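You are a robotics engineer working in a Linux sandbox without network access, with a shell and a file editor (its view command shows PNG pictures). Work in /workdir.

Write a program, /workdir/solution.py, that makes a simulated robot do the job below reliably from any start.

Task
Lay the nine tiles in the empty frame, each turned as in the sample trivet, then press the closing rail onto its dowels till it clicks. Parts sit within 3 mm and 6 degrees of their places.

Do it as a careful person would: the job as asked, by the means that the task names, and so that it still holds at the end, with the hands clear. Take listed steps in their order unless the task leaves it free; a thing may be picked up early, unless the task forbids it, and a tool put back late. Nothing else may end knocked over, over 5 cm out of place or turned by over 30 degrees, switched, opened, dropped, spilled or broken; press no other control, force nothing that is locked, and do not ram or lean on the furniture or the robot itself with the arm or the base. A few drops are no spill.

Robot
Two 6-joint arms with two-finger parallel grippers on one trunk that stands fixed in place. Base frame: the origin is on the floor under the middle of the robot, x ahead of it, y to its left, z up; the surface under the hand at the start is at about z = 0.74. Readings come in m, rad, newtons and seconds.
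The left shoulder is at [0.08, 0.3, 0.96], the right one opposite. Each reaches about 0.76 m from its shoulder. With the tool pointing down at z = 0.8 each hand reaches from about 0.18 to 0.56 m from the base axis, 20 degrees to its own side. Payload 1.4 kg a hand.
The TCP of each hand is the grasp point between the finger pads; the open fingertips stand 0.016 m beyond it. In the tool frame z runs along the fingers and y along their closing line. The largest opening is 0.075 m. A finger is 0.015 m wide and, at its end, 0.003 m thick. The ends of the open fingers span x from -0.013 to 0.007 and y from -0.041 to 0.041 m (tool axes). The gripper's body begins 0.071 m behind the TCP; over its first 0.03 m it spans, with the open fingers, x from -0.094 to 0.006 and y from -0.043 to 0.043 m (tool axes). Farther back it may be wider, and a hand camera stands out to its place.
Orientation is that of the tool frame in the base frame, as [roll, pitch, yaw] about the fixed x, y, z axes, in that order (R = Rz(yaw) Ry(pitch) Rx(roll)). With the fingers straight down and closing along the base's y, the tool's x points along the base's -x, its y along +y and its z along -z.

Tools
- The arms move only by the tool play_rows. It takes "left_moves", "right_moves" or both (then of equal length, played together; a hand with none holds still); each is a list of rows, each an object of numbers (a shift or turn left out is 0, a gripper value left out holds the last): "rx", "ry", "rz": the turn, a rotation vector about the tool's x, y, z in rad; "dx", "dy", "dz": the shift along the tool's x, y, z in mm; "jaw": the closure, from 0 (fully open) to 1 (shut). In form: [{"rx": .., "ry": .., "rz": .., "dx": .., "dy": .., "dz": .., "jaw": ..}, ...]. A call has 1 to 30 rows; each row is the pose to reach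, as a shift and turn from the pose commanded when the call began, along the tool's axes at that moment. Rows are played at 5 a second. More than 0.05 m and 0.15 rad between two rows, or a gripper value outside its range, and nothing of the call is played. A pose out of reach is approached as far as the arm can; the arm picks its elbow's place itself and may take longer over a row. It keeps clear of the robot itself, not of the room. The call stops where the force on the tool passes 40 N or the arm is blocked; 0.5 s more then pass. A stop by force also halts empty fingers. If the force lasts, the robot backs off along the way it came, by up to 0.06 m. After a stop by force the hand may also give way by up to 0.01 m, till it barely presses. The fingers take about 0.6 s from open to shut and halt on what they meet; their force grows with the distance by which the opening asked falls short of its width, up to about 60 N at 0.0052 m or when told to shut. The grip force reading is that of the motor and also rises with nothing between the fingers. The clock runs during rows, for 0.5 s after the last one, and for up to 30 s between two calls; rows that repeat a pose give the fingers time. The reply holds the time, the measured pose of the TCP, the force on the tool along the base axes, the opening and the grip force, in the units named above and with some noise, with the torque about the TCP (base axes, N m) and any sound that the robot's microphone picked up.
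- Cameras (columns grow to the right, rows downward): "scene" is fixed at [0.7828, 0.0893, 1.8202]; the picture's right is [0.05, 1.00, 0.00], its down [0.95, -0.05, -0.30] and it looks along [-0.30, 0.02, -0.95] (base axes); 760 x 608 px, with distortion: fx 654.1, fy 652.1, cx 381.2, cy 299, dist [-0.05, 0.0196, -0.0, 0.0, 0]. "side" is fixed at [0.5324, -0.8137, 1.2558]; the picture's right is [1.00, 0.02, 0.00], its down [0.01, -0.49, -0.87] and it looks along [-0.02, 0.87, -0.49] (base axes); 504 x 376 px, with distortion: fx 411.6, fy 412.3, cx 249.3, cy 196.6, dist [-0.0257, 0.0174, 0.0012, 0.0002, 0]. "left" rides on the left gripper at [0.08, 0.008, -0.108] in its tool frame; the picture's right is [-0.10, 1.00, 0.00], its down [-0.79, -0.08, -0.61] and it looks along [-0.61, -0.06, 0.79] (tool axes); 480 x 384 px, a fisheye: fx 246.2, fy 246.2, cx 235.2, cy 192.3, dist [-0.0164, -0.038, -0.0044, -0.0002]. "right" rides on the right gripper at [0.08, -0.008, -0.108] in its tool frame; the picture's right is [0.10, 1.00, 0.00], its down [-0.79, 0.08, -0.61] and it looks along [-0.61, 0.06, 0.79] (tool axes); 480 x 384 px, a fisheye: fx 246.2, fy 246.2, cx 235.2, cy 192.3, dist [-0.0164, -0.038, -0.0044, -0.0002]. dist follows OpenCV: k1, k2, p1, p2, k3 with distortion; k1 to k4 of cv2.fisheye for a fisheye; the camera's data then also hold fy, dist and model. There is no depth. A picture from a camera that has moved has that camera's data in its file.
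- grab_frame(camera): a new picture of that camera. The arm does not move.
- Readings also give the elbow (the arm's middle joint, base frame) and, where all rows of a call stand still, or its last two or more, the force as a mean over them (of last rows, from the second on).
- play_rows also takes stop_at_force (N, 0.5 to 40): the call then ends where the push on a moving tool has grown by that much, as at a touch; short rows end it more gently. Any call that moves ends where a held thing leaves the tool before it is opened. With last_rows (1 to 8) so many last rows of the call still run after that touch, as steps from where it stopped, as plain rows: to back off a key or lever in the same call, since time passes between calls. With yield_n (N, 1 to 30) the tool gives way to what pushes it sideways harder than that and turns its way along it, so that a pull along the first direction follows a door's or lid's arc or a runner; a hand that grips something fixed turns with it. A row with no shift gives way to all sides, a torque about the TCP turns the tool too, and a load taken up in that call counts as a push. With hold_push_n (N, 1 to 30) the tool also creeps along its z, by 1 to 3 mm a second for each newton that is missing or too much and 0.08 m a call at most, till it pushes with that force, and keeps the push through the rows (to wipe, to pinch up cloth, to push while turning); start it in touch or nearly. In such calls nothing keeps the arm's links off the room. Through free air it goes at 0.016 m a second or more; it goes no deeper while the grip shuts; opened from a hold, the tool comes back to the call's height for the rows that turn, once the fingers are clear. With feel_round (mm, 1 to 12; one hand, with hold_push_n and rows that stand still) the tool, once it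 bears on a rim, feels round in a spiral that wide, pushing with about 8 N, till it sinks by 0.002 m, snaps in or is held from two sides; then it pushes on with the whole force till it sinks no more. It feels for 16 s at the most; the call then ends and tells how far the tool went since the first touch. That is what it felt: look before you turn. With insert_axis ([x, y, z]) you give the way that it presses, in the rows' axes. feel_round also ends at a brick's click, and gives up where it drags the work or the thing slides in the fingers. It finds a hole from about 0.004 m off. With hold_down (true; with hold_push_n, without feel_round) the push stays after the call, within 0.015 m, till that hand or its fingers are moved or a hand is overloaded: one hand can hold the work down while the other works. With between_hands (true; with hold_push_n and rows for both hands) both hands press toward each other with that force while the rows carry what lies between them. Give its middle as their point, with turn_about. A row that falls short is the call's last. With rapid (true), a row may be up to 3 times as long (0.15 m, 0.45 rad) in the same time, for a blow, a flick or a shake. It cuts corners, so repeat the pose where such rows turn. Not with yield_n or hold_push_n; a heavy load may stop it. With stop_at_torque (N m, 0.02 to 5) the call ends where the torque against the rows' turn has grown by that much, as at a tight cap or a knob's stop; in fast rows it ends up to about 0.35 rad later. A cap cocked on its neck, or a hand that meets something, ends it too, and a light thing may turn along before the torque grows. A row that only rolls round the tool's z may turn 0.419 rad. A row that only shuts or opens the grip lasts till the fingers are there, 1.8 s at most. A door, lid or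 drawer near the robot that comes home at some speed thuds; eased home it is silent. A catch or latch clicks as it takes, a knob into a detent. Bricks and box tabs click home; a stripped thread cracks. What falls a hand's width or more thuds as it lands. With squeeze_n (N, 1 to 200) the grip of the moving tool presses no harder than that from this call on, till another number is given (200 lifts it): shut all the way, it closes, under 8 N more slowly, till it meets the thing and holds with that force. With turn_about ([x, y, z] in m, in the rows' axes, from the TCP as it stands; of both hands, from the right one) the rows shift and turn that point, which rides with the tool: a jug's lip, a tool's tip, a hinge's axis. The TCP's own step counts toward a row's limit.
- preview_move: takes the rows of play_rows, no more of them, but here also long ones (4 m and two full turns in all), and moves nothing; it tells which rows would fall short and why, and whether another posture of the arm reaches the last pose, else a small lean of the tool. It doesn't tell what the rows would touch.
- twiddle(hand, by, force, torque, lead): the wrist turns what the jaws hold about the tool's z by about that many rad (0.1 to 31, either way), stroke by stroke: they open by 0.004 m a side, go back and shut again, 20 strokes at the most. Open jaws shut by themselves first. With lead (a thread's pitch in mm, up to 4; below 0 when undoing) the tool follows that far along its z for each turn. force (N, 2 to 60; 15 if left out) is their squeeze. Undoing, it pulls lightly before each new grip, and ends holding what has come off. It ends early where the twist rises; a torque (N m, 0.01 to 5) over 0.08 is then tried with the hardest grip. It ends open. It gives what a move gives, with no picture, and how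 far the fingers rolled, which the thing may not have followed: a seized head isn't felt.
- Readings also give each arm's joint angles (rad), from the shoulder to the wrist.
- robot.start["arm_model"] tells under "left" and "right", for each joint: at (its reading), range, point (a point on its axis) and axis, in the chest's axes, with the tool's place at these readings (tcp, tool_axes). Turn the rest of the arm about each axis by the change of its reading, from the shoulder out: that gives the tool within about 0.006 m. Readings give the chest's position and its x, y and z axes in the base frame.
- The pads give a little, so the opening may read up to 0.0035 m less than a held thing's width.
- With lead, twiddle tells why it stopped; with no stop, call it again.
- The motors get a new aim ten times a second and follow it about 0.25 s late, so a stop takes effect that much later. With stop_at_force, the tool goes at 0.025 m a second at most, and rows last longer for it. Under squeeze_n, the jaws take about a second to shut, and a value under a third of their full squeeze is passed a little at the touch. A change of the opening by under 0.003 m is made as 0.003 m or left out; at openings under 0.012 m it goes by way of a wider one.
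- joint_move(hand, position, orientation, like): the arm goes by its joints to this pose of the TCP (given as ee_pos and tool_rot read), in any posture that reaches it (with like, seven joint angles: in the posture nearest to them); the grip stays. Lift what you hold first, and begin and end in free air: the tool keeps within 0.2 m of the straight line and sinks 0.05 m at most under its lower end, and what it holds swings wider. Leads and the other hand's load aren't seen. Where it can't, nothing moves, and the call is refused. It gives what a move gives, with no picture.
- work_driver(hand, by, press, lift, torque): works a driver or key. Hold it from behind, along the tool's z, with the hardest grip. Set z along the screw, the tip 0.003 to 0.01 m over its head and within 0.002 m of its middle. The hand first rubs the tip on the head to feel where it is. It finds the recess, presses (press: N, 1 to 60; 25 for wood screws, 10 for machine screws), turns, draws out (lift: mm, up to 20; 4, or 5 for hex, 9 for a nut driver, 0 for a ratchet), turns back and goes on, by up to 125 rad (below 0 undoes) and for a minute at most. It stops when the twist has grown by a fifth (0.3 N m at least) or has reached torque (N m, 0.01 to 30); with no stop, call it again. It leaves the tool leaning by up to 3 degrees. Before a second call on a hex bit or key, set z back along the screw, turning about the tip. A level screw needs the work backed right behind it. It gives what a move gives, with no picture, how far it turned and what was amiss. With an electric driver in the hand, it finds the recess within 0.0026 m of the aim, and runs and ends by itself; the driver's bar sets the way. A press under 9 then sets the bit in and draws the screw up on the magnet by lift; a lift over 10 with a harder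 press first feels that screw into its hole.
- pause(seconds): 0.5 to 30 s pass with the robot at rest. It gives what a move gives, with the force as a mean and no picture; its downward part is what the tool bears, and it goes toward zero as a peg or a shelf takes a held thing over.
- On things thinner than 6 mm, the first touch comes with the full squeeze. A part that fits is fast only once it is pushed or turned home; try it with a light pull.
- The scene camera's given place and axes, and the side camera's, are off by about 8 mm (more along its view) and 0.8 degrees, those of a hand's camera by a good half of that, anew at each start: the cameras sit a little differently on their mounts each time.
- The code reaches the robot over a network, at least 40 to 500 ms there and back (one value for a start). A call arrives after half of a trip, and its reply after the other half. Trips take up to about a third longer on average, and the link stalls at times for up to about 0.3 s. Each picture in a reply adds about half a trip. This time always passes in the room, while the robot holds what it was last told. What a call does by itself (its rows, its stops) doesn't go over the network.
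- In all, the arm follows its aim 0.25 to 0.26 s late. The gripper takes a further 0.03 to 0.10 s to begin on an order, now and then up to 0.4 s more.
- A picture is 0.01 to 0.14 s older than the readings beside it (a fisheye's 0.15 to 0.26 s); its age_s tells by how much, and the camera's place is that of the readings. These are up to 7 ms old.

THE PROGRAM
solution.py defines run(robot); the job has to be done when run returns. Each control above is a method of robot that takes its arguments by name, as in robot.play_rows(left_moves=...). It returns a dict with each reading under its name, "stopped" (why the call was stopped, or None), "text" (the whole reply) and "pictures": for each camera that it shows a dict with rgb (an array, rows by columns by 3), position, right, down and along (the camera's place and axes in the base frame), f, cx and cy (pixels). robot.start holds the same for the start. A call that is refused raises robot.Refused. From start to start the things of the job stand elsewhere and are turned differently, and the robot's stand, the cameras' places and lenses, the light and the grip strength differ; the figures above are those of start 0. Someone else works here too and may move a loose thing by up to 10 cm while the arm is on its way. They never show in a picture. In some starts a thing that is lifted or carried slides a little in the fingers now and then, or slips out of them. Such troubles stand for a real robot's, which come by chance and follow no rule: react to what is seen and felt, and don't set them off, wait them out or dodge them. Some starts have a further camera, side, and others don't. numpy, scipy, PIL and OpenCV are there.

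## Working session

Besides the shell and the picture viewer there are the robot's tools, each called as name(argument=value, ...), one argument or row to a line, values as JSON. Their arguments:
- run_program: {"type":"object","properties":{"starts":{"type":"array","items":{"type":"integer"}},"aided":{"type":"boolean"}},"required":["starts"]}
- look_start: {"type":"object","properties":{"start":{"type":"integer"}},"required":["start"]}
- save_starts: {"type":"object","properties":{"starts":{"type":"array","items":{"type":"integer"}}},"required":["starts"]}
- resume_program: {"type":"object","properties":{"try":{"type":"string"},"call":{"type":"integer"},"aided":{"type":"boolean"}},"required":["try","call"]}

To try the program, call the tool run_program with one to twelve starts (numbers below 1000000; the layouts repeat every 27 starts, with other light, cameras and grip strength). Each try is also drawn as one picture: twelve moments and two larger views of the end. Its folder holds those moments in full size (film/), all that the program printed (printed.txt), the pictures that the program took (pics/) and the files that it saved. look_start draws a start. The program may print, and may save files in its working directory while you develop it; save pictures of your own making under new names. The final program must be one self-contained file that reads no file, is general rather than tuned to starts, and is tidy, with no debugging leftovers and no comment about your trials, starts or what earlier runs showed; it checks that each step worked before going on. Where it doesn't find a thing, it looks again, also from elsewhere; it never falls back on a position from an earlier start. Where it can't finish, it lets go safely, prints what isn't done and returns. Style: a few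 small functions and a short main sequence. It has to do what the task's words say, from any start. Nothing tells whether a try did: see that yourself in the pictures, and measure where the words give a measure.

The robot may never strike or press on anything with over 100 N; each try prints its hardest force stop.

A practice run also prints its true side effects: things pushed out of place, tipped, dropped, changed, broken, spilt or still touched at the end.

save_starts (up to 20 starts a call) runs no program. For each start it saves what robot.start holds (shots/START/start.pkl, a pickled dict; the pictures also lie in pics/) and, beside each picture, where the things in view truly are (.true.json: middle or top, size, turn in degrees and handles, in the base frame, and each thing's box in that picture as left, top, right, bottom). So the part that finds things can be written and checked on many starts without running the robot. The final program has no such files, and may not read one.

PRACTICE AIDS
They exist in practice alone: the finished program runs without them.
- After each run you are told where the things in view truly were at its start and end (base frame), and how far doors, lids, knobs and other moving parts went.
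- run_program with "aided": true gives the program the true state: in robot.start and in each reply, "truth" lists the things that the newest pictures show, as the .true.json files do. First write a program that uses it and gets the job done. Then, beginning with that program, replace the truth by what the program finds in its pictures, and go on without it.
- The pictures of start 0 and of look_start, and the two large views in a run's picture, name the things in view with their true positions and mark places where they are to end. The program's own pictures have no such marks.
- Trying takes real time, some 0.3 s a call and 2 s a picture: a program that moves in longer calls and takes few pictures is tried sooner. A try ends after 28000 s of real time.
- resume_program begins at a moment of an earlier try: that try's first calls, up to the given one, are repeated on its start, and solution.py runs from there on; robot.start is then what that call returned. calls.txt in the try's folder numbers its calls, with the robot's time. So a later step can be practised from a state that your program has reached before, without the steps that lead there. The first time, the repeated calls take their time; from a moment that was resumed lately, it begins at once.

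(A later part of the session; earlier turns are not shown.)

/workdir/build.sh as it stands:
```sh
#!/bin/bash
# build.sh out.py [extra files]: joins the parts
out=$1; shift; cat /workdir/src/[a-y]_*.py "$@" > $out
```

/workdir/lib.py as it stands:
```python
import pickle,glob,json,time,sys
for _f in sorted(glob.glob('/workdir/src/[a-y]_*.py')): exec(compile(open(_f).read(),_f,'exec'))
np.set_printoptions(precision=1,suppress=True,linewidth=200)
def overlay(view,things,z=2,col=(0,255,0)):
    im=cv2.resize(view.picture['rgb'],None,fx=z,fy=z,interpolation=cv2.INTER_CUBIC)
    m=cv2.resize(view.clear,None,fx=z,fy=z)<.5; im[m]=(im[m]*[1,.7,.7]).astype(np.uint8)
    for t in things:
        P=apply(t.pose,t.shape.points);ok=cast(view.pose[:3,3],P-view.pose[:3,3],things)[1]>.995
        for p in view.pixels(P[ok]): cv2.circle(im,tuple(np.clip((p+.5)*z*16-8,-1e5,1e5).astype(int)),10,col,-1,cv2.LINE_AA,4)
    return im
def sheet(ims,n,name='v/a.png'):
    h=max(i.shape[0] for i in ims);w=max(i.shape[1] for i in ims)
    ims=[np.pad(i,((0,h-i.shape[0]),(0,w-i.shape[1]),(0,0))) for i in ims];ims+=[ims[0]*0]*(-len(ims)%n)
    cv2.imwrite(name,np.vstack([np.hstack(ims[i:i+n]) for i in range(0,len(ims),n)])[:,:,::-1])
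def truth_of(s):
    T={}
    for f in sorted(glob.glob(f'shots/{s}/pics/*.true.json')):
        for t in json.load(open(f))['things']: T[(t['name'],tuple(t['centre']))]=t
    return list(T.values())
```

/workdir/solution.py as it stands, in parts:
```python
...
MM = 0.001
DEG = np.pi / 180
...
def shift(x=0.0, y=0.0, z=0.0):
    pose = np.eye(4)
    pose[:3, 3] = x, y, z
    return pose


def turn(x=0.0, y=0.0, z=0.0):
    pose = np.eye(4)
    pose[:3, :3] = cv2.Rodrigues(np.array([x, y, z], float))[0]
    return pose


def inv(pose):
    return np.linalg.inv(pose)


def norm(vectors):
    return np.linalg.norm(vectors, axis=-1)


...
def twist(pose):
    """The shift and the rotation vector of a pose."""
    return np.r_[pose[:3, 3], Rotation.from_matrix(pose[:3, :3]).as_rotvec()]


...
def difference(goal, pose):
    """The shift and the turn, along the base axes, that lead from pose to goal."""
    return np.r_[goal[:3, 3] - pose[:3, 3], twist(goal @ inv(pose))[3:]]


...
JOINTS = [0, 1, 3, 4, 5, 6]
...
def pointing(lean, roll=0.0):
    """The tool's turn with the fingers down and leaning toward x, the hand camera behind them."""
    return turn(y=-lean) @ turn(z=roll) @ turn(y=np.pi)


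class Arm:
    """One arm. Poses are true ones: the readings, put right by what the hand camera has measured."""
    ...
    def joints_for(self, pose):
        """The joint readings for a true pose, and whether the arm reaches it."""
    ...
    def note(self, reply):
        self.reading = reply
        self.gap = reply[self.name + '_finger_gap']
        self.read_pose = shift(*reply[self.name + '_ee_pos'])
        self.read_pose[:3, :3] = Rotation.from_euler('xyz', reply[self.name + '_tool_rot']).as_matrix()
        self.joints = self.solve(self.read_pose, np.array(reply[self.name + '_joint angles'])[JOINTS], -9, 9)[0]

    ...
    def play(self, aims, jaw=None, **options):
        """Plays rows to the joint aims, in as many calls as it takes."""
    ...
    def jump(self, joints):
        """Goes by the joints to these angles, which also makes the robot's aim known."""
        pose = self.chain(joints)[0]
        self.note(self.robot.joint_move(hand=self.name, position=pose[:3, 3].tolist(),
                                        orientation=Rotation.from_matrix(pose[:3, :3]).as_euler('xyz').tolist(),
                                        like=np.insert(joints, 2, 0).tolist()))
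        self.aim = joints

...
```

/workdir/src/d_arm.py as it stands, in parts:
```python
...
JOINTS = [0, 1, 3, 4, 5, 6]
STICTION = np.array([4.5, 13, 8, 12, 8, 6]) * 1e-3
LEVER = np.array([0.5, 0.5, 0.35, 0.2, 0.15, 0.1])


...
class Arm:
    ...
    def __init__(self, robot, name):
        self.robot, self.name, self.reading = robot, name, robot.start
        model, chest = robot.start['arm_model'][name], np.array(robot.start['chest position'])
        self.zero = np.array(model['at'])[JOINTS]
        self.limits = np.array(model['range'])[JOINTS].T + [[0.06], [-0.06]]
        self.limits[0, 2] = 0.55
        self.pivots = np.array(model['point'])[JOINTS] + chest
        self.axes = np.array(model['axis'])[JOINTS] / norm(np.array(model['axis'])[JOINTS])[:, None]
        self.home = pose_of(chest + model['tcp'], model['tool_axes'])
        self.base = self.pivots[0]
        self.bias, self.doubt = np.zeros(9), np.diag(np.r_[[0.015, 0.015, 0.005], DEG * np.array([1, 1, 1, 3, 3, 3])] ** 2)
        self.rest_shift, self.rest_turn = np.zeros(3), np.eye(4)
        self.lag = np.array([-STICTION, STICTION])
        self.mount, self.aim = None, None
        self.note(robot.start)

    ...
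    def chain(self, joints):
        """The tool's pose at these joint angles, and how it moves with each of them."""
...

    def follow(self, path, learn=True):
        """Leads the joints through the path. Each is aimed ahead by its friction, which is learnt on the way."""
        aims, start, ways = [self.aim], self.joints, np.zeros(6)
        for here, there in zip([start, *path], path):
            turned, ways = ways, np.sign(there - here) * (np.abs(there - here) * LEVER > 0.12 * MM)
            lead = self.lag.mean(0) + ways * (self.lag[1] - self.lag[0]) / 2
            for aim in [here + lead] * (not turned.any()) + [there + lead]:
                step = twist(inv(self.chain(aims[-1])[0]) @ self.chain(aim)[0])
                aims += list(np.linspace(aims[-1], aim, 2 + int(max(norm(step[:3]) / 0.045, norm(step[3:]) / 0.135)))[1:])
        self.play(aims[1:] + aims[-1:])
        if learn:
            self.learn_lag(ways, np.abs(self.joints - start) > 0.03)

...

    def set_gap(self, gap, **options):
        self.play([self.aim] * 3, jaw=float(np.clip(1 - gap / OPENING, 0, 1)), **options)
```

```bash
cd /workdir; cat > e1.py <<'E'
def run(robot):
    import pickle
    np.set_printoptions(precision=1,suppress=True,linewidth=200)
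    A=Arm(robot,'right');A.jump(A.joints);L=[]
    q,ok=A.joints_for(shift(.45,-.05,.85)@pointing(.5));A.jump(q)
    def go(tag,aim,n=1):
        A.play([aim]*n) if n else A.jump(aim)
        L.append((tag,aim-q,A.joints-q,np.array(A.reading['right_joint angles'])[JOINTS]-q,A.reading))
    for i in range(4): A.note(robot.pause(seconds=.5));L.append(('pause',0*q,A.joints-q,np.array(A.reading['right_joint angles'])[JOINTS]-q,A.reading))
    for i in range(4): go('hold',q)
    for j,st in ((1,3),(2,2)):
        for k in list(range(1,16))+list(range(13,-16,-2))+list(range(-13,1,2)): go(j,q+np.eye(6)[j]*st*k*1e-3,0)
    d=np.array([1,-1,1,1,1,1])*.03
    for n in (0,1):
      for i in range(8):
        e=np.array([1,1,1,1,1,1])*.001*max(0,i-2)
        if n==0: A.jump(q+d+e);go('run%d'%n,q+e,0)
        else: A.play([q+e+d*k for k in (.5,1,1,.75,.5,.25)]);go('run%d'%n,q+e,2)
    for i in range(8):
        e=np.array([1,1,1,1,1,1])*.001*max(0,i-2)
        A.play([q+e+d*k for k in (.5,1,1,.66,.33,0)]);L.append(('run2',e,A.joints-q,np.array(A.reading['right_joint angles'])[JOINTS]-q,A.reading))
    pickle.dump(L,open('log.pkl','wb'))
E
./build.sh solution.py e1.py
```

```text
(no output)
```

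run_program(
  starts=[0],
)

```text
start 0: the program ran to its end; ended at 122 s after 124 calls; force stops 0; side effects: none; picture: runs/011_start0/film.png
truly, at the start (base frame, m): green tile middle [0.595, 0.2, 0.745], turned 62.0 degrees; yellow tile middle [0.4, -0.259, 0.745], turned 96.0 degrees; blue tile middle [0.496, 0.371, 0.745], turned 152.0 degrees; yellow tile middle [0.555, -0.345, 0.745], turned 155.0 degrees; blue tile middle [0.532, -0.124, 0.745], turned -177.0 degrees; yellow tile middle [0.701, 0.374, 0.745], turned 39.0 degrees; blue tile middle [0.467, 0.477, 0.745], turned 137.0 degrees; yellow tile middle [0.244, 0.308, 0.745], turned -162.0 degrees; blue tile middle [0.502, 0.237, 0.745], turned -29.0 degrees; closing rail middle [0.356, -0.124, 0.745], turned 150.0 degrees; empty trivet frame middle [0.48, 0.05, 0.75], turned -90.0 degrees
truly, at the end (base frame, m): green tile middle [0.595, 0.2, 0.745], turned 62.0 degrees; yellow tile middle [0.4, -0.259, 0.745], turned 96.0 degrees; blue tile middle [0.496, 0.371, 0.745], turned 152.0 degrees; yellow tile middle [0.555, -0.345, 0.745], turned 155.0 degrees; blue tile middle [0.532, -0.124, 0.745], turned -177.0 degrees; yellow tile middle [0.701, 0.374, 0.745], turned 39.0 degrees; blue tile middle [0.467, 0.477, 0.745], turned 137.0 degrees; yellow tile middle [0.244, 0.308, 0.745], turned -162.0 degrees; blue tile middle [0.502, 0.237, 0.745], turned -29.0 degrees; closing rail middle [0.356, -0.124, 0.745], turned 150.0 degrees; empty trivet frame middle [0.48, 0.05, 0.75], turned -90.0 degrees; sample trivet middle [0.765, 0.05, 0.868], turned -90.0 degrees
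```

```bash
cd /workdir; python -c "
exec(open('lib.py').read())
L=pickle.load(open('runs/011_start0/log.pkl','rb'))
print(L[3][4]['text'])
for tag,a,q,r,R in L:
    print(tag,int(round(a[np.abs(a).argmax()]*1e3)),' '.join('%.1f'%x for x in q*1e3),'|',' '.join('%.0f'%x for x in r*1e3))
"
```

```text
t: 6.4
left_ee_pos: [0.3549, 0.3111, 0.9588]
left_tool_rot: [3.129, 0.016, 3.127]
left_wrist_force: [0.0, -0.7, -0.3]
left_mean force: [-0.21, 0.25, -0.13]
left_ft_torque: [-0.02, 0.0, -0.01]
left_finger_gap: 0.0751
left_grip_force: 0.0
left_joint angles: [-0.024, 0.244, 0.0, 1.634, 1.25, 1.581, -0.038]
left_elbow: [0.1439, 0.3021, 1.216]
right_ee_pos: [0.4515, -0.0474, 0.8571]
right_tool_rot: [3.124, 0.508, 3.129]
right_wrist_force: [0.4, -0.1, 1.3]
right_mean force: [0.65, 0.44, 1.56]
right_ft_torque: [-0.01, 0.07, 0.0]
right_finger_gap: 0.0751
right_grip_force: 0.1
right_joint angles: [0.621, 0.574, 0.0, 1.604, 0.532, 1.848, 0.569]
right_elbow: [0.1929, -0.2052, 1.1819]
chest position: [-0.0, 0.0, 0.96]
chest axes: [[1.0, 0.0, 0.0], [0.0, 1.0, 0.0], [0.0, 0.0, 1.0]]
pause 0 0.3 -10.8 -10.8 8.2 -5.3 7.5 | -1 -11 -10 7 -6 8
pause 0 0.4 -11.0 -10.1 7.7 -5.2 7.6 | -1 -11 -10 7 -6 8
pause 0 0.3 -11.1 -9.5 7.2 -5.3 7.5 | -1 -11 -10 7 -6 8
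pause 0 0.2 -11.4 -8.5 6.5 -5.3 7.4 | -1 -11 -10 7 -6 8
hold 0 -0.3 -10.1 -10.8 9.1 -6.6 7.5 | -1 -11 -10 7 -6 8
hold 0 -0.1 -10.3 -10.1 8.6 -6.5 7.6 | -1 -11 -10 7 -6 8
hold 0 -0.8 -10.1 -10.3 8.5 -6.8 7.0 | -1 -11 -8 7 -6 8
hold 0 -0.6 -10.3 -9.7 8.0 -6.7 7.1 | -1 -11 -8 7 -6 8
1 3 0.6 -10.7 -1.7 5.1 -5.3 7.7 | -1 -11 -1 6 -6 8
1 6 0.1 -10.2 -2.0 4.8 -5.5 7.3 | -1 -11 -1 6 -6 8
1 9 -0.3 -6.1 -0.6 3.9 -6.1 6.5 | -1 -6 -1 6 -6 8
1 12 0.4 -5.7 -1.2 4.3 -5.8 7.2 | -1 -6 -1 4 -6 8
1 15 -0.8 1.6 -3.3 5.6 -5.2 7.1 | -1 1 -1 4 -6 8
1 18 -0.6 7.0 -3.3 7.3 -5.8 7.5 | -1 7 -1 6 -6 6
1 21 -0.6 7.3 -1.6 5.3 -5.8 7.4 | -1 7 -1 4 -6 8
1 24 0.0 7.4 -1.0 4.7 -5.5 8.0 | -1 7 -1 4 -6 8
1 27 -0.7 13.3 -0.9 4.2 -6.6 7.1 | -1 12 -0 4 -6 8
1 30 0.3 14.4 -0.6 3.7 -5.3 6.4 | -1 14 -0 4 -6 8
1 33 0.4 19.9 -0.1 3.4 -5.8 7.2 | 1 21 -0 4 -6 8
1 36 -0.1 21.8 0.1 4.1 -5.4 7.5 | -1 22 -0 4 -6 8
1 39 -0.3 21.6 0.4 3.9 -5.5 7.3 | -1 22 -0 4 -6 8
1 42 1.2 29.4 -0.6 4.3 -4.1 6.8 | 1 29 -0 4 -6 8
1 45 1.1 29.5 0.9 3.8 -6.1 7.1 | 1 31 -0 4 -6 8
1 39 -1.5 29.9 -0.2 4.3 -6.3 6.4 | -1 29 -0 4 -6 8
1 33 -0.8 30.2 -0.8 4.8 -6.1 7.1 | -1 29 -0 4 -6 6
1 27 -0.6 30.2 -1.0 0.4 -5.3 2.5 | -1 29 -0 0 -6 3
1 21 -0.3 29.3 -0.3 0.1 -6.1 2.7 | -1 29 -0 0 -6 3
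1 15 0.4 28.4 0.5 -1.3 -4.7 2.9 | -1 28 -0 -1 -6 4
1 9 -0.8 29.2 -2.2 0.8 -4.4 3.6 | -1 28 -0 -1 -6 3
1 3 -1.1 24.3 0.1 -1.5 -6.3 2.1 | -1 24 -0 -1 -6 3
1 -3 1.9 20.1 -0.1 -0.3 -3.8 2.1 | 1 21 -0 0 -4 3
1 -9 0.8 13.6 -0.1 0.8 -2.5 3.2 | 1 14 -0 0 -4 3
1 -15 0.9 3.6 -1.3 1.1 -2.5 3.1 | -1 3 -0 0 -4 3
1 -21 -2.0 0.6 -2.5 3.0 -4.0 1.7 | -2 0 -0 0 -4 3
1 -27 -0.6 -9.0 0.6 -4.0 -3.9 1.8 | -1 -9 -0 -3 -4 3
1 -33 -0.7 -12.3 -0.3 -1.7 -2.9 2.8 | -1 -13 -0 -1 -4 3
1 -39 -0.1 -14.4 -0.8 -0.3 -3.0 3.0 | -1 -14 -1 -1 -4 3
1 -45 -0.9 -25.1 0.0 -1.7 -3.1 3.4 | -1 -26 2 -3 -4 3
1 -39 0.4 -25.2 1.2 -0.3 -3.2 2.7 | 1 -25 2 -1 -2 3
1 -33 -0.2 -24.7 -0.2 0.8 -2.6 4.0 | -1 -26 2 -1 -2 3
1 -27 0.1 -25.0 1.3 -0.7 -3.4 2.4 | 1 -25 2 -1 -2 3
1 -21 1.0 -24.8 2.2 -1.6 -3.0 1.5 | 1 -25 2 -1 -2 3
1 -15 -0.1 -24.3 1.3 -1.0 -2.6 2.3 | -1 -25 2 -1 -2 3
1 -9 -0.5 -23.7 0.8 -0.4 -3.3 2.2 | -1 -25 2 -1 -2 3
1 -3 -0.8 -13.2 1.3 0.6 -2.3 1.9 | -1 -13 -0 0 -2 3
2 2 0.0 -13.0 1.3 0.5 -2.0 2.7 | -1 -13 2 0 -2 3
2 4 0.2 -13.2 2.0 0.1 -1.9 2.8 | -1 -13 2 0 -2 3
2 6 -0.1 -12.6 2.4 1.8 -1.4 3.4 | -1 -13 4 0 -2 3
2 8 -0.4 -11.4 3.9 2.1 -0.5 3.0 | -1 -13 6 0 0 3
2 10 -0.7 -11.5 5.9 0.3 -0.6 2.8 | -2 -13 7 -1 0 3
2 12 0.3 -11.0 10.2 1.8 -0.3 3.7 | -1 -13 13 -1 0 3
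2 14 0.8 -10.7 10.1 1.7 -0.1 4.2 | -1 -13 13 -1 0 3
2 16 -0.7 -10.7 12.5 2.0 0.1 3.6 | -1 -13 14 -1 0 3
2 18 -0.4 -11.1 12.6 2.0 -0.2 2.9 | -1 -13 14 -1 0 3
2 20 -0.1 -12.9 20.0 -2.3 -0.2 2.7 | -1 -13 18 -1 0 3
2 22 -0.2 -10.9 19.0 1.1 -1.1 2.9 | -1 -13 21 -1 0 3
2 24 0.1 -12.0 22.8 -1.0 -0.1 3.3 | -1 -13 23 -1 0 3
2 26 0.7 -11.8 23.7 -0.8 -1.8 2.2 | 1 -13 25 -1 0 3
2 28 0.3 -12.0 27.2 -1.4 -1.4 2.7 | -1 -13 27 -1 0 3
2 30 -0.2 -11.8 27.6 -1.1 -2.1 2.4 | -1 -13 28 -1 0 3
2 26 0.6 -10.5 25.7 0.8 -0.1 3.5 | -1 -11 27 -1 0 3
2 22 0.8 -10.2 25.6 0.6 0.0 3.7 | -1 -11 27 -1 0 3
2 18 0.4 -10.3 23.3 -1.1 -0.6 3.3 | -1 -11 23 -1 0 3
2 14 0.1 -8.8 21.2 0.8 -2.3 2.3 | -1 -9 23 -1 0 3
2 10 -1.4 -7.6 14.3 -0.5 -1.8 1.9 | -1 -9 16 -1 0 3
2 6 -0.6 -7.2 12.7 0.1 -0.9 2.4 | -1 -9 16 -1 0 3
2 2 0.0 -7.8 7.6 1.1 -0.4 3.4 | -1 -9 9 -1 0 3
2 -2 -0.8 -9.9 11.3 -3.6 -1.4 1.8 | -1 -9 9 -1 0 3
2 -6 -0.1 -7.2 -3.1 0.5 0.1 3.8 | -1 -9 -1 0 0 3
2 -10 -0.0 -6.9 -7.2 1.9 0.3 4.9 | -1 -7 -7 0 0 3
2 -14 -0.0 -6.8 -6.9 1.0 -0.5 3.0 | -1 -7 -7 0 0 3
2 -18 -1.0 -6.8 -11.3 1.7 -0.6 3.7 | -1 -7 -10 0 0 3
2 -22 -0.1 -6.2 -17.0 2.1 -2.0 3.1 | -1 -7 -15 0 0 3
2 -26 -1.3 -7.6 -20.0 0.3 -0.1 3.8 | -2 -7 -21 0 0 4
2 -30 -2.3 -7.9 -25.5 1.2 -1.9 2.3 | -2 -7 -26 2 0 3
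2 -26 -0.4 -7.2 -27.4 3.0 -1.1 4.1 | -1 -7 -26 0 0 3
2 -22 1.5 -6.7 -27.2 3.3 0.6 4.3 | 1 -7 -26 2 0 4
2 -18 0.2 -6.5 -26.4 2.9 -0.5 3.3 | -1 -7 -26 2 0 3
2 -14 -0.2 -7.5 -18.2 2.8 -1.0 2.5 | -1 -7 -19 2 0 3
2 -10 -1.2 -7.6 -17.6 2.6 -0.5 3.4 | -1 -7 -17 2 0 3
2 -6 0.7 -7.2 -6.1 1.4 -1.1 3.0 | 1 -7 -7 0 0 3
2 -2 -1.4 -6.7 -6.2 1.4 -2.6 1.3 | -1 -7 -7 2 0 3
run0 0 5.3 -7.7 16.3 4.5 8.5 9.7 | 5 -7 16 6 8 10
run0 0 5.1 -8.9 9.8 12.7 4.0 3.4 | 5 -9 11 11 3 4
run0 0 4.2 -9.8 11.9 13.9 3.7 5.9 | 5 -9 11 14 3 6
run0 1 6.8 -8.6 12.6 12.6 10.2 7.5 | 6 -9 13 13 10 8
run0 2 7.2 -8.8 17.4 6.4 7.7 9.1 | 8 -9 18 6 8 10
run0 3 9.0 -8.0 7.2 22.7 8.9 8.2 | 10 -9 9 21 8 8
run0 4 9.7 -10.1 16.0 12.8 4.1 7.9 | 10 -9 14 13 5 8
run0 5 7.9 -7.7 11.3 20.6 8.5 10.6 | 8 -9 13 18 8 11
run1 0 4.8 -8.5 5.8 16.7 10.0 9.6 | 5 -9 6 16 10 10
run1 0 3.3 -9.4 3.8 13.8 10.4 6.6 | 3 -9 2 14 10 8
run1 0 3.9 -11.2 6.3 8.3 10.7 4.9 | 3 -11 6 7 10 4
run1 1 3.8 -9.9 6.0 6.5 5.8 5.5 | 5 -11 7 6 7 6
run1 2 3.3 -10.4 14.4 12.9 6.8 6.2 | 3 -9 14 14 7 8
run1 3 6.3 -6.6 9.3 15.5 12.5 7.5 | 6 -7 9 16 14 8
run1 4 9.6 -6.4 17.2 11.5 14.9 8.9 | 10 -7 20 9 15 8
run1 5 8.8 -7.2 8.5 16.4 11.7 11.3 | 8 -7 9 16 12 11
run2 0 4.0 -7.1 4.2 11.9 6.1 4.6 | 3 -7 4 13 7 4
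run2 0 2.4 -6.8 13.1 7.4 5.9 2.8 | 3 -7 13 7 5 3
run2 0 5.9 -8.6 10.4 6.2 12.0 8.9 | 5 -9 11 6 10 10
run2 1 6.9 -9.3 7.7 9.3 11.5 11.4 | 6 -9 7 11 12 11
run2 2 6.7 -9.5 10.6 16.9 12.2 8.7 | 6 -11 13 16 14 10
run2 3 7.4 -8.9 10.7 17.5 14.2 9.7 | 8 -9 11 18 15 11
run2 4 6.7 -7.9 3.0 21.9 10.5 10.3 | 6 -9 6 20 10 10
run2 5 8.8 -7.6 15.9 14.4 13.5 10.9 | 8 -7 14 16 15 13
```

```bash
cd /workdir; python - <<'E'
s=open('src/d_arm.py').read()
s=s.replace("""STICTION = np.array([4.5, 13, 8, 12, 8, 6]) * 1e-3
LEVER = np.array([0.5, 0.5, 0.35, 0.2, 0.15, 0.1])
""","""STICTION = np.array([3.5, 15, 6, 11, 6.5, 6]) * 1e-3
SCATTER = np.array([1.3, 3, 3.5, 4, 2.5, 2]) * 1e-3
""")
s=s.replace("self.lag = np.array([-STICTION, STICTION])","self.sag, self.stiction = np.zeros(6), STICTION")
i=s.index("    def follow(");j=s.index("    def set_gap")
s=s[:i]+'''    def follow(self, path):
        """Leads the joints through the path. Each is aimed ahead by its friction, which is learnt on the way."""
        aims = [self.aim]
        for here, there in zip([self.joints, *path], path):
            ways = np.sign(there - here)
            lead = self.sag + ways * self.stiction
            for aim in [here + lead] * (len(aims) == 1) + [there + lead]:
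                step = twist(inv(self.chain(aims[-1])[0]) @ self.chain(aim)[0])
                count = 2 + int(max(norm(step[:3]) / 0.045, norm(step[3:]) / 0.135))
                aims += list(np.linspace(aims[-1], aim, count)[1:])
        self.play(aims[1:] + aims[-1:])
        short = np.clip(path[-1] - self.joints, -0.012, 0.012) * np.abs(ways)
        self.sag = np.clip(self.sag + 0.35 * short, -0.02, 0.02)
        self.stiction = np.clip(self.stiction + 0.1 * ways * short, 0.5 * STICTION, 1.6 * STICTION)

    def nudge(self, goal, tolerance):
        """A small move. Joints move in jerks, so only those are used that do more good than harm."""
        miss = difference(goal, self.pose) / tolerance
        slope = self.chain(self.joints + self.bias[3:])[1] / tolerance[:, None]
        options = []
        for used in list(itertools.product((0, 1), repeat=6))[1:]:
            step = np.linalg.lstsq(slope * used, miss, rcond=None)[0] * used
            options.append((norm(miss - slope @ step) ** 2 + ((slope * used * SCATTER) ** 2).sum(), step))
        self.follow([self.joints + min(options, key=lambda option: option[0])[1]])

'''+s[j:]
open('src/d_arm.py','w').write(s)
E
cat > e1.py <<'E'
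def run(robot):
    import pickle
    np.set_printoptions(precision=1,suppress=True,linewidth=200)
    A=Arm(robot,'right');A.jump(A.joints);rng=np.random.default_rng(1);L=[]
    tol=np.array([.7*MM,.7*MM,1.3*MM,1.2*DEG,1.2*DEG,.6*DEG])
    for base in (shift(.5,-.05,.85)@pointing(.5),shift(.42,-.05,.85)@turn(z=1.57)@pointing(.0)):
        q,ok=A.joints_for(base);A.follow(list(np.linspace(A.joints,q,12)[1:]))
        for trial in range(12):
            d=rng.normal(size=6);p=shift(*d[:3]*10*MM)@base@turn(*d[3:]*.02)
            q,ok=A.joints_for(p);A.follow([q]);out=[difference(p,A.pose)]
            for i in range(8):
                if np.all(np.abs(out[-1])<tol): break
                A.nudge(p,tol);out.append(difference(p,A.pose))
            p2=shift(z=-.005)@p if trial%2 else shift(x=.006)@p
            A.nudge(p2,tol);L.append((trial,out,difference(p2,A.pose),A.sag,A.stiction))
    pickle.dump(L,open('log.pkl','wb'))
E
./build.sh solution.py e1.py
```

```text
(no output)
```

run_program(
  starts=[0,13],
)

```text
start 0: the program ran to its end; ended at 147 s after 115 calls; force stops 0; side effects: none; picture: runs/012_start0/film.png
truly, at the start (base frame, m): green tile middle [0.595, 0.2, 0.745], turned 62.0 degrees; yellow tile middle [0.4, -0.259, 0.745], turned 96.0 degrees; blue tile middle [0.496, 0.371, 0.745], turned 152.0 degrees; yellow tile middle [0.555, -0.345, 0.745], turned 155.0 degrees; blue tile middle [0.532, -0.124, 0.745], turned -177.0 degrees; yellow tile middle [0.701, 0.374, 0.745], turned 39.0 degrees; blue tile middle [0.467, 0.477, 0.745], turned 137.0 degrees; yellow tile middle [0.244, 0.308, 0.745], turned -162.0 degrees; blue tile middle [0.502, 0.237, 0.745], turned -29.0 degrees; closing rail middle [0.356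, -0.124, 0.745], turned 150.0 degrees; empty trivet frame middle [0.48, 0.05, 0.75], turned -90.0 degrees
truly, at the end (base frame, m): green tile middle [0.595, 0.2, 0.745], turned 62.0 degrees; yellow tile middle [0.4, -0.259, 0.745], turned 96.0 degrees; blue tile middle [0.496, 0.371, 0.745], turned 152.0 degrees; yellow tile middle [0.555, -0.345, 0.745], turned 155.0 degrees; blue tile middle [0.532, -0.124, 0.745], turned -177.0 degrees; yellow tile middle [0.701, 0.374, 0.745], turned 39.0 degrees; blue tile middle [0.467, 0.477, 0.745], turned 137.0 degrees; yellow tile middle [0.244, 0.308, 0.745], turned -162.0 degrees; blue tile middle [0.502, 0.237, 0.745], turned -29.0 degrees; closing rail middle [0.356, -0.124, 0.745], turned 150.0 degrees; empty trivet frame middle [0.48, 0.05, 0.75], turned -90.0 degrees; sample trivet middle [0.765, 0.05, 0.868], turned -90.0 degrees

start 13: the program ran to its end; ended at 150 s after 113 calls; force stops 0; side effects: none; picture: runs/012_start13/film.png
truly, at the start (base frame, m): green tile middle [0.523, 0.106, 0.745], turned 33.0 degrees; yellow tile middle [0.548, -0.222, 0.745], turned 162.0 degrees; blue tile middle [0.646, 0.215, 0.745], turned 150.0 degrees; yellow tile middle [0.325, -0.204, 0.745], turned 39.0 degrees; blue tile middle [0.604, -0.332, 0.745], turned -21.0 degrees; yellow tile middle [0.391, 0.113, 0.745], turned -15.0 degrees; blue tile middle [0.336, -0.104, 0.745], turned -170.0 degrees; yellow tile middle [0.417, 0.264, 0.745], turned -95.0 degrees; blue tile middle [0.549, 0.349, 0.745], turned 77.0 degrees; closing rail middle [0.308, -0.361, 0.745], turned 49.0 degrees; empty trivet frame middle [0.48, -0.05, 0.75], turned -90.0 degrees
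truly, at the end (base frame, m): green tile middle [0.523, 0.106, 0.745], turned 33.0 degrees; yellow tile middle [0.548, -0.222, 0.745], turned 162.0 degrees; blue tile middle [0.646, 0.215, 0.745], turned 150.0 degrees; yellow tile middle [0.325, -0.204, 0.745], turned 39.0 degrees; blue tile middle [0.604, -0.332, 0.745], turned -21.0 degrees; yellow tile middle [0.391, 0.113, 0.745], turned -15.0 degrees; blue tile middle [0.336, -0.104, 0.745], turned -170.0 degrees; yellow tile middle [0.417, 0.264, 0.745], turned -95.0 degrees; blue tile middle [0.549, 0.349, 0.745], turned 77.0 degrees; closing rail middle [0.308, -0.361, 0.745], turned 49.0 degrees; empty trivet frame middle [0.48, -0.05, 0.75], turned -90.0 degrees; sample trivet middle [0.764, -0.05, 0.868], turned -90.0 degrees
```

```bash
cd /workdir; python -c "
exec(open('lib.py').read())
for r in ('012_start0','012_start13'):
  L=pickle.load(open(f'runs/{r}/log.pkl','rb'))
  for t,out,e,sag,st in L:
    print(' '.join('%.1f'%(norm(o[:2])*1e3) for o in out).ljust(36),'z0 %.1f'%(out[0][2]*1e3),'down' if t%2 else 'fwd ',e[:3]*1e3,e[3:]/DEG,*([sag*1e3,st*1e3] if t==11 else []))
"
```

```text
2.0 1.3 0.6                          z0 1.8 fwd  [ 1.1 -0.5 -0.3] [-0.3  0.8  0.2]
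1.3 1.1 0.9 1.0 1.1 1.3 1.2 1.3 0.7  z0 2.0 down [-0.6  0.  -3.6] [-0.2 -0.1  0.3]
0.1                                  z0 1.1 fwd  [-0.9 -0.3 -0.2] [-0.3  1.2 -0.1]
1.2 2.0 0.5                          z0 -0.0 down [ 0.5 -0.9 -3.5] [0.  0.2 0.1]
1.0 0.9 0.4                          z0 -1.1 fwd  [2.2 1.2 2.5] [0.3 0.  0.1]
1.1 0.8                              z0 -2.5 down [-0.1 -1.1 -0.1] [ 0.3 -0.1 -0.3]
1.7 0.8                              z0 -4.2 fwd  [2.9 0.9 3.8] [0.5 0.3 0. ]
1.4 1.2 0.3 0.2 0.6 0.3 1.3 1.4 0.8  z0 -1.3 down [-0.7  0.1 -0.4] [-0.4 -0.5  0.5]
1.4 1.0 0.9 1.2 1.4 1.3 1.7 1.0 0.9  z0 -1.3 fwd  [ 0.8  0.6 -0.5] [0.3 1.  0.1]
0.5                                  z0 0.7 down [-1.3 -1.9 -4.3] [-0.4  0.4 -0. ]
0.9 1.3 0.8 0.9                      z0 1.2 fwd  [ 0.  -0.1  0.1] [-0.   1.5 -0. ]
1.1 0.9 0.8                          z0 1.8 down [-1.8 -0.6 -1.4] [-0.1  0.1  0. ] [ 0.4 -0.4 -3.4  3.4 -0.6  0.9] [ 4.2 18.   7.4  9.8  8.3  5.3]
0.6                                  z0 0.1 fwd  [0.6 0.6 1.8] [-0.4  0.6  0.1]
1.0 0.3                              z0 -0.9 down [-0.2 -0.9 -1.2] [ 0.1  0.1 -0.1]
1.4 0.8                              z0 0.9 fwd  [ 0.3  0.8 -0.9] [ 0.   1.4 -0. ]
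0.9 1.2 2.2 1.8 1.6 0.4              z0 1.7 down [-0.1 -0.1 -0.5] [ 0.2 -0.6 -0.1]
0.6                                  z0 1.2 fwd  [0.1 1.  2.3] [0.7 1.5 0.1]
1.1 1.1 0.1                          z0 -1.7 down [-0.8 -0.3 -1.6] [-0.3  0.3  0.1]
1.7 2.7 0.5                          z0 1.3 fwd  [1.1 1.1 0. ] [-0.3  0.6 -0. ]
1.4 1.0 0.9 0.5 0.1                  z0 1.4 down [1.1 0.  2. ] [-0.  -1.   0.1]
0.3                                  z0 -1.1 fwd  [-0.8 -0.3 -2.6] [-0.9  0.8 -0.1]
1.4 1.0 1.2 0.1 0.4 0.9 0.7          z0 -0.6 down [ 0.2  0.9 -0.1] [ 0.7 -0.7 -0.2]
3.1 1.0 0.1                          z0 -3.9 fwd  [0.3 1.2 0.4] [-0.5  0.5  0.3]
0.7 1.0 0.7 1.1 0.7                  z0 1.9 down [-1.2 -0.8 -2.4] [ 0.1  0.4 -0.1] [ 1.6 -4.1 -0.4 -1.3  1.1 -0.4] [ 3.8 19.3  6.7 10.   7.3  5.8]
3.6 0.2                              z0 0.8 fwd  [-1.4 -2.1  1. ] [-0.4  1.6  0.1]
0.7 1.7 0.6                          z0 3.5 down [-1.8 -1.  -3.9] [-0.6 -0.3 -0.3]
1.6 0.5 0.3 1.1 1.6 1.1 0.7          z0 3.2 fwd  [ 0.4 -1.2 -1.5] [-1.   1.1 -0.2]
1.4 0.7 0.6 0.6                      z0 2.7 down [-0.6 -0.9 -2. ] [-0.2 -0.1 -0.1]
2.3 1.6 0.8                          z0 -3.4 fwd  [ 0.4 -1.4 -0.5] [-0.3  0.8 -0.1]
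0.3                                  z0 -1.3 down [-1.2 -1.6 -1.9] [-0.1 -0.1 -0.3]
0.9                                  z0 -1.1 fwd  [3.1 1.6 2.1] [0.  0.1 0.3]
2.3 2.2 0.2                          z0 3.0 down [-2.2 -0.  -1.4] [-0.6  0.6  0. ]
3.7 1.6 1.2 2.1 2.0 1.4 2.1 0.5      z0 3.7 fwd  [-0.8 -1.2 -1.5] [ 0.1  1.3 -0.3]
2.4 1.2 0.6                          z0 1.1 down [ 0.5 -0.1 -0.1] [ 0.5 -0.1  0.1]
2.1 1.6 1.7 1.8 0.3                  z0 0.4 fwd  [1.9 1.4 3. ] [-0.1  0.5 -0.3]
1.1 1.0 1.3 0.7                      z0 -0.3 down [-1.9 -0.1 -0.8] [-0.6 -0.1  0.1] [-1.1 -3.6 -3.2  0.7 -0.9 -1.9] [ 3.7 19.2  8.9  6.6  8.5  5.3]
1.7 0.2                              z0 -1.4 fwd  [ 1.3  1.2 -0.2] [-0.   0.9  0.1]
1.1 0.5                              z0 -0.6 down [ 0.2 -0.2 -0.7] [ 0.6 -0.  -0.2]
0.9 0.7                              z0 0.8 fwd  [ 1.7 -0.3 -0.6] [-0.3  0.7  0.2]
1.3 1.6 1.1 0.7                      z0 1.6 down [-2.2 -1.2 -3. ] [-0.4 -0.1 -0.1]
0.8 2.0 0.8 1.3 0.1                  z0 0.4 fwd  [ 0.9  0.7 -0.6] [-0.   1.3 -0. ]
1.9 1.1 1.8 0.6                      z0 -1.3 down [-0.2  1.5  2.1] [ 0.1 -0.9  0.3]
1.2 4.3 1.6 0.6                      z0 0.9 fwd  [0.7 1.1 0. ] [ 0.5  1.5 -0. ]
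0.6                                  z0 0.1 down [1.1 2.  1.6] [ 0.3 -0.5  0.1]
1.7 1.9 0.3                          z0 0.4 fwd  [-1.   0.3 -1.6] [-0.4  1.1  0.1]
2.6 1.7 3.3 0.9 0.8 0.8 1.1 0.8 0.9  z0 -2.1 down [-0.4  0.6 -0.4] [-0.1 -0.3 -0.5]
1.1 1.1 1.2 0.7                      z0 2.5 fwd  [-1.1 -1.6  1.4] [-0.5  1.4 -0. ]
1.3 0.5                              z0 -1.8 down [0.9 1.1 2.3] [ 0.5 -0.9 -0.1] [-1.1 -5.2  0.5 -3.3  2.1 -0.8] [ 3.4 18.1  7.6  7.8  8.2  5. ]
```

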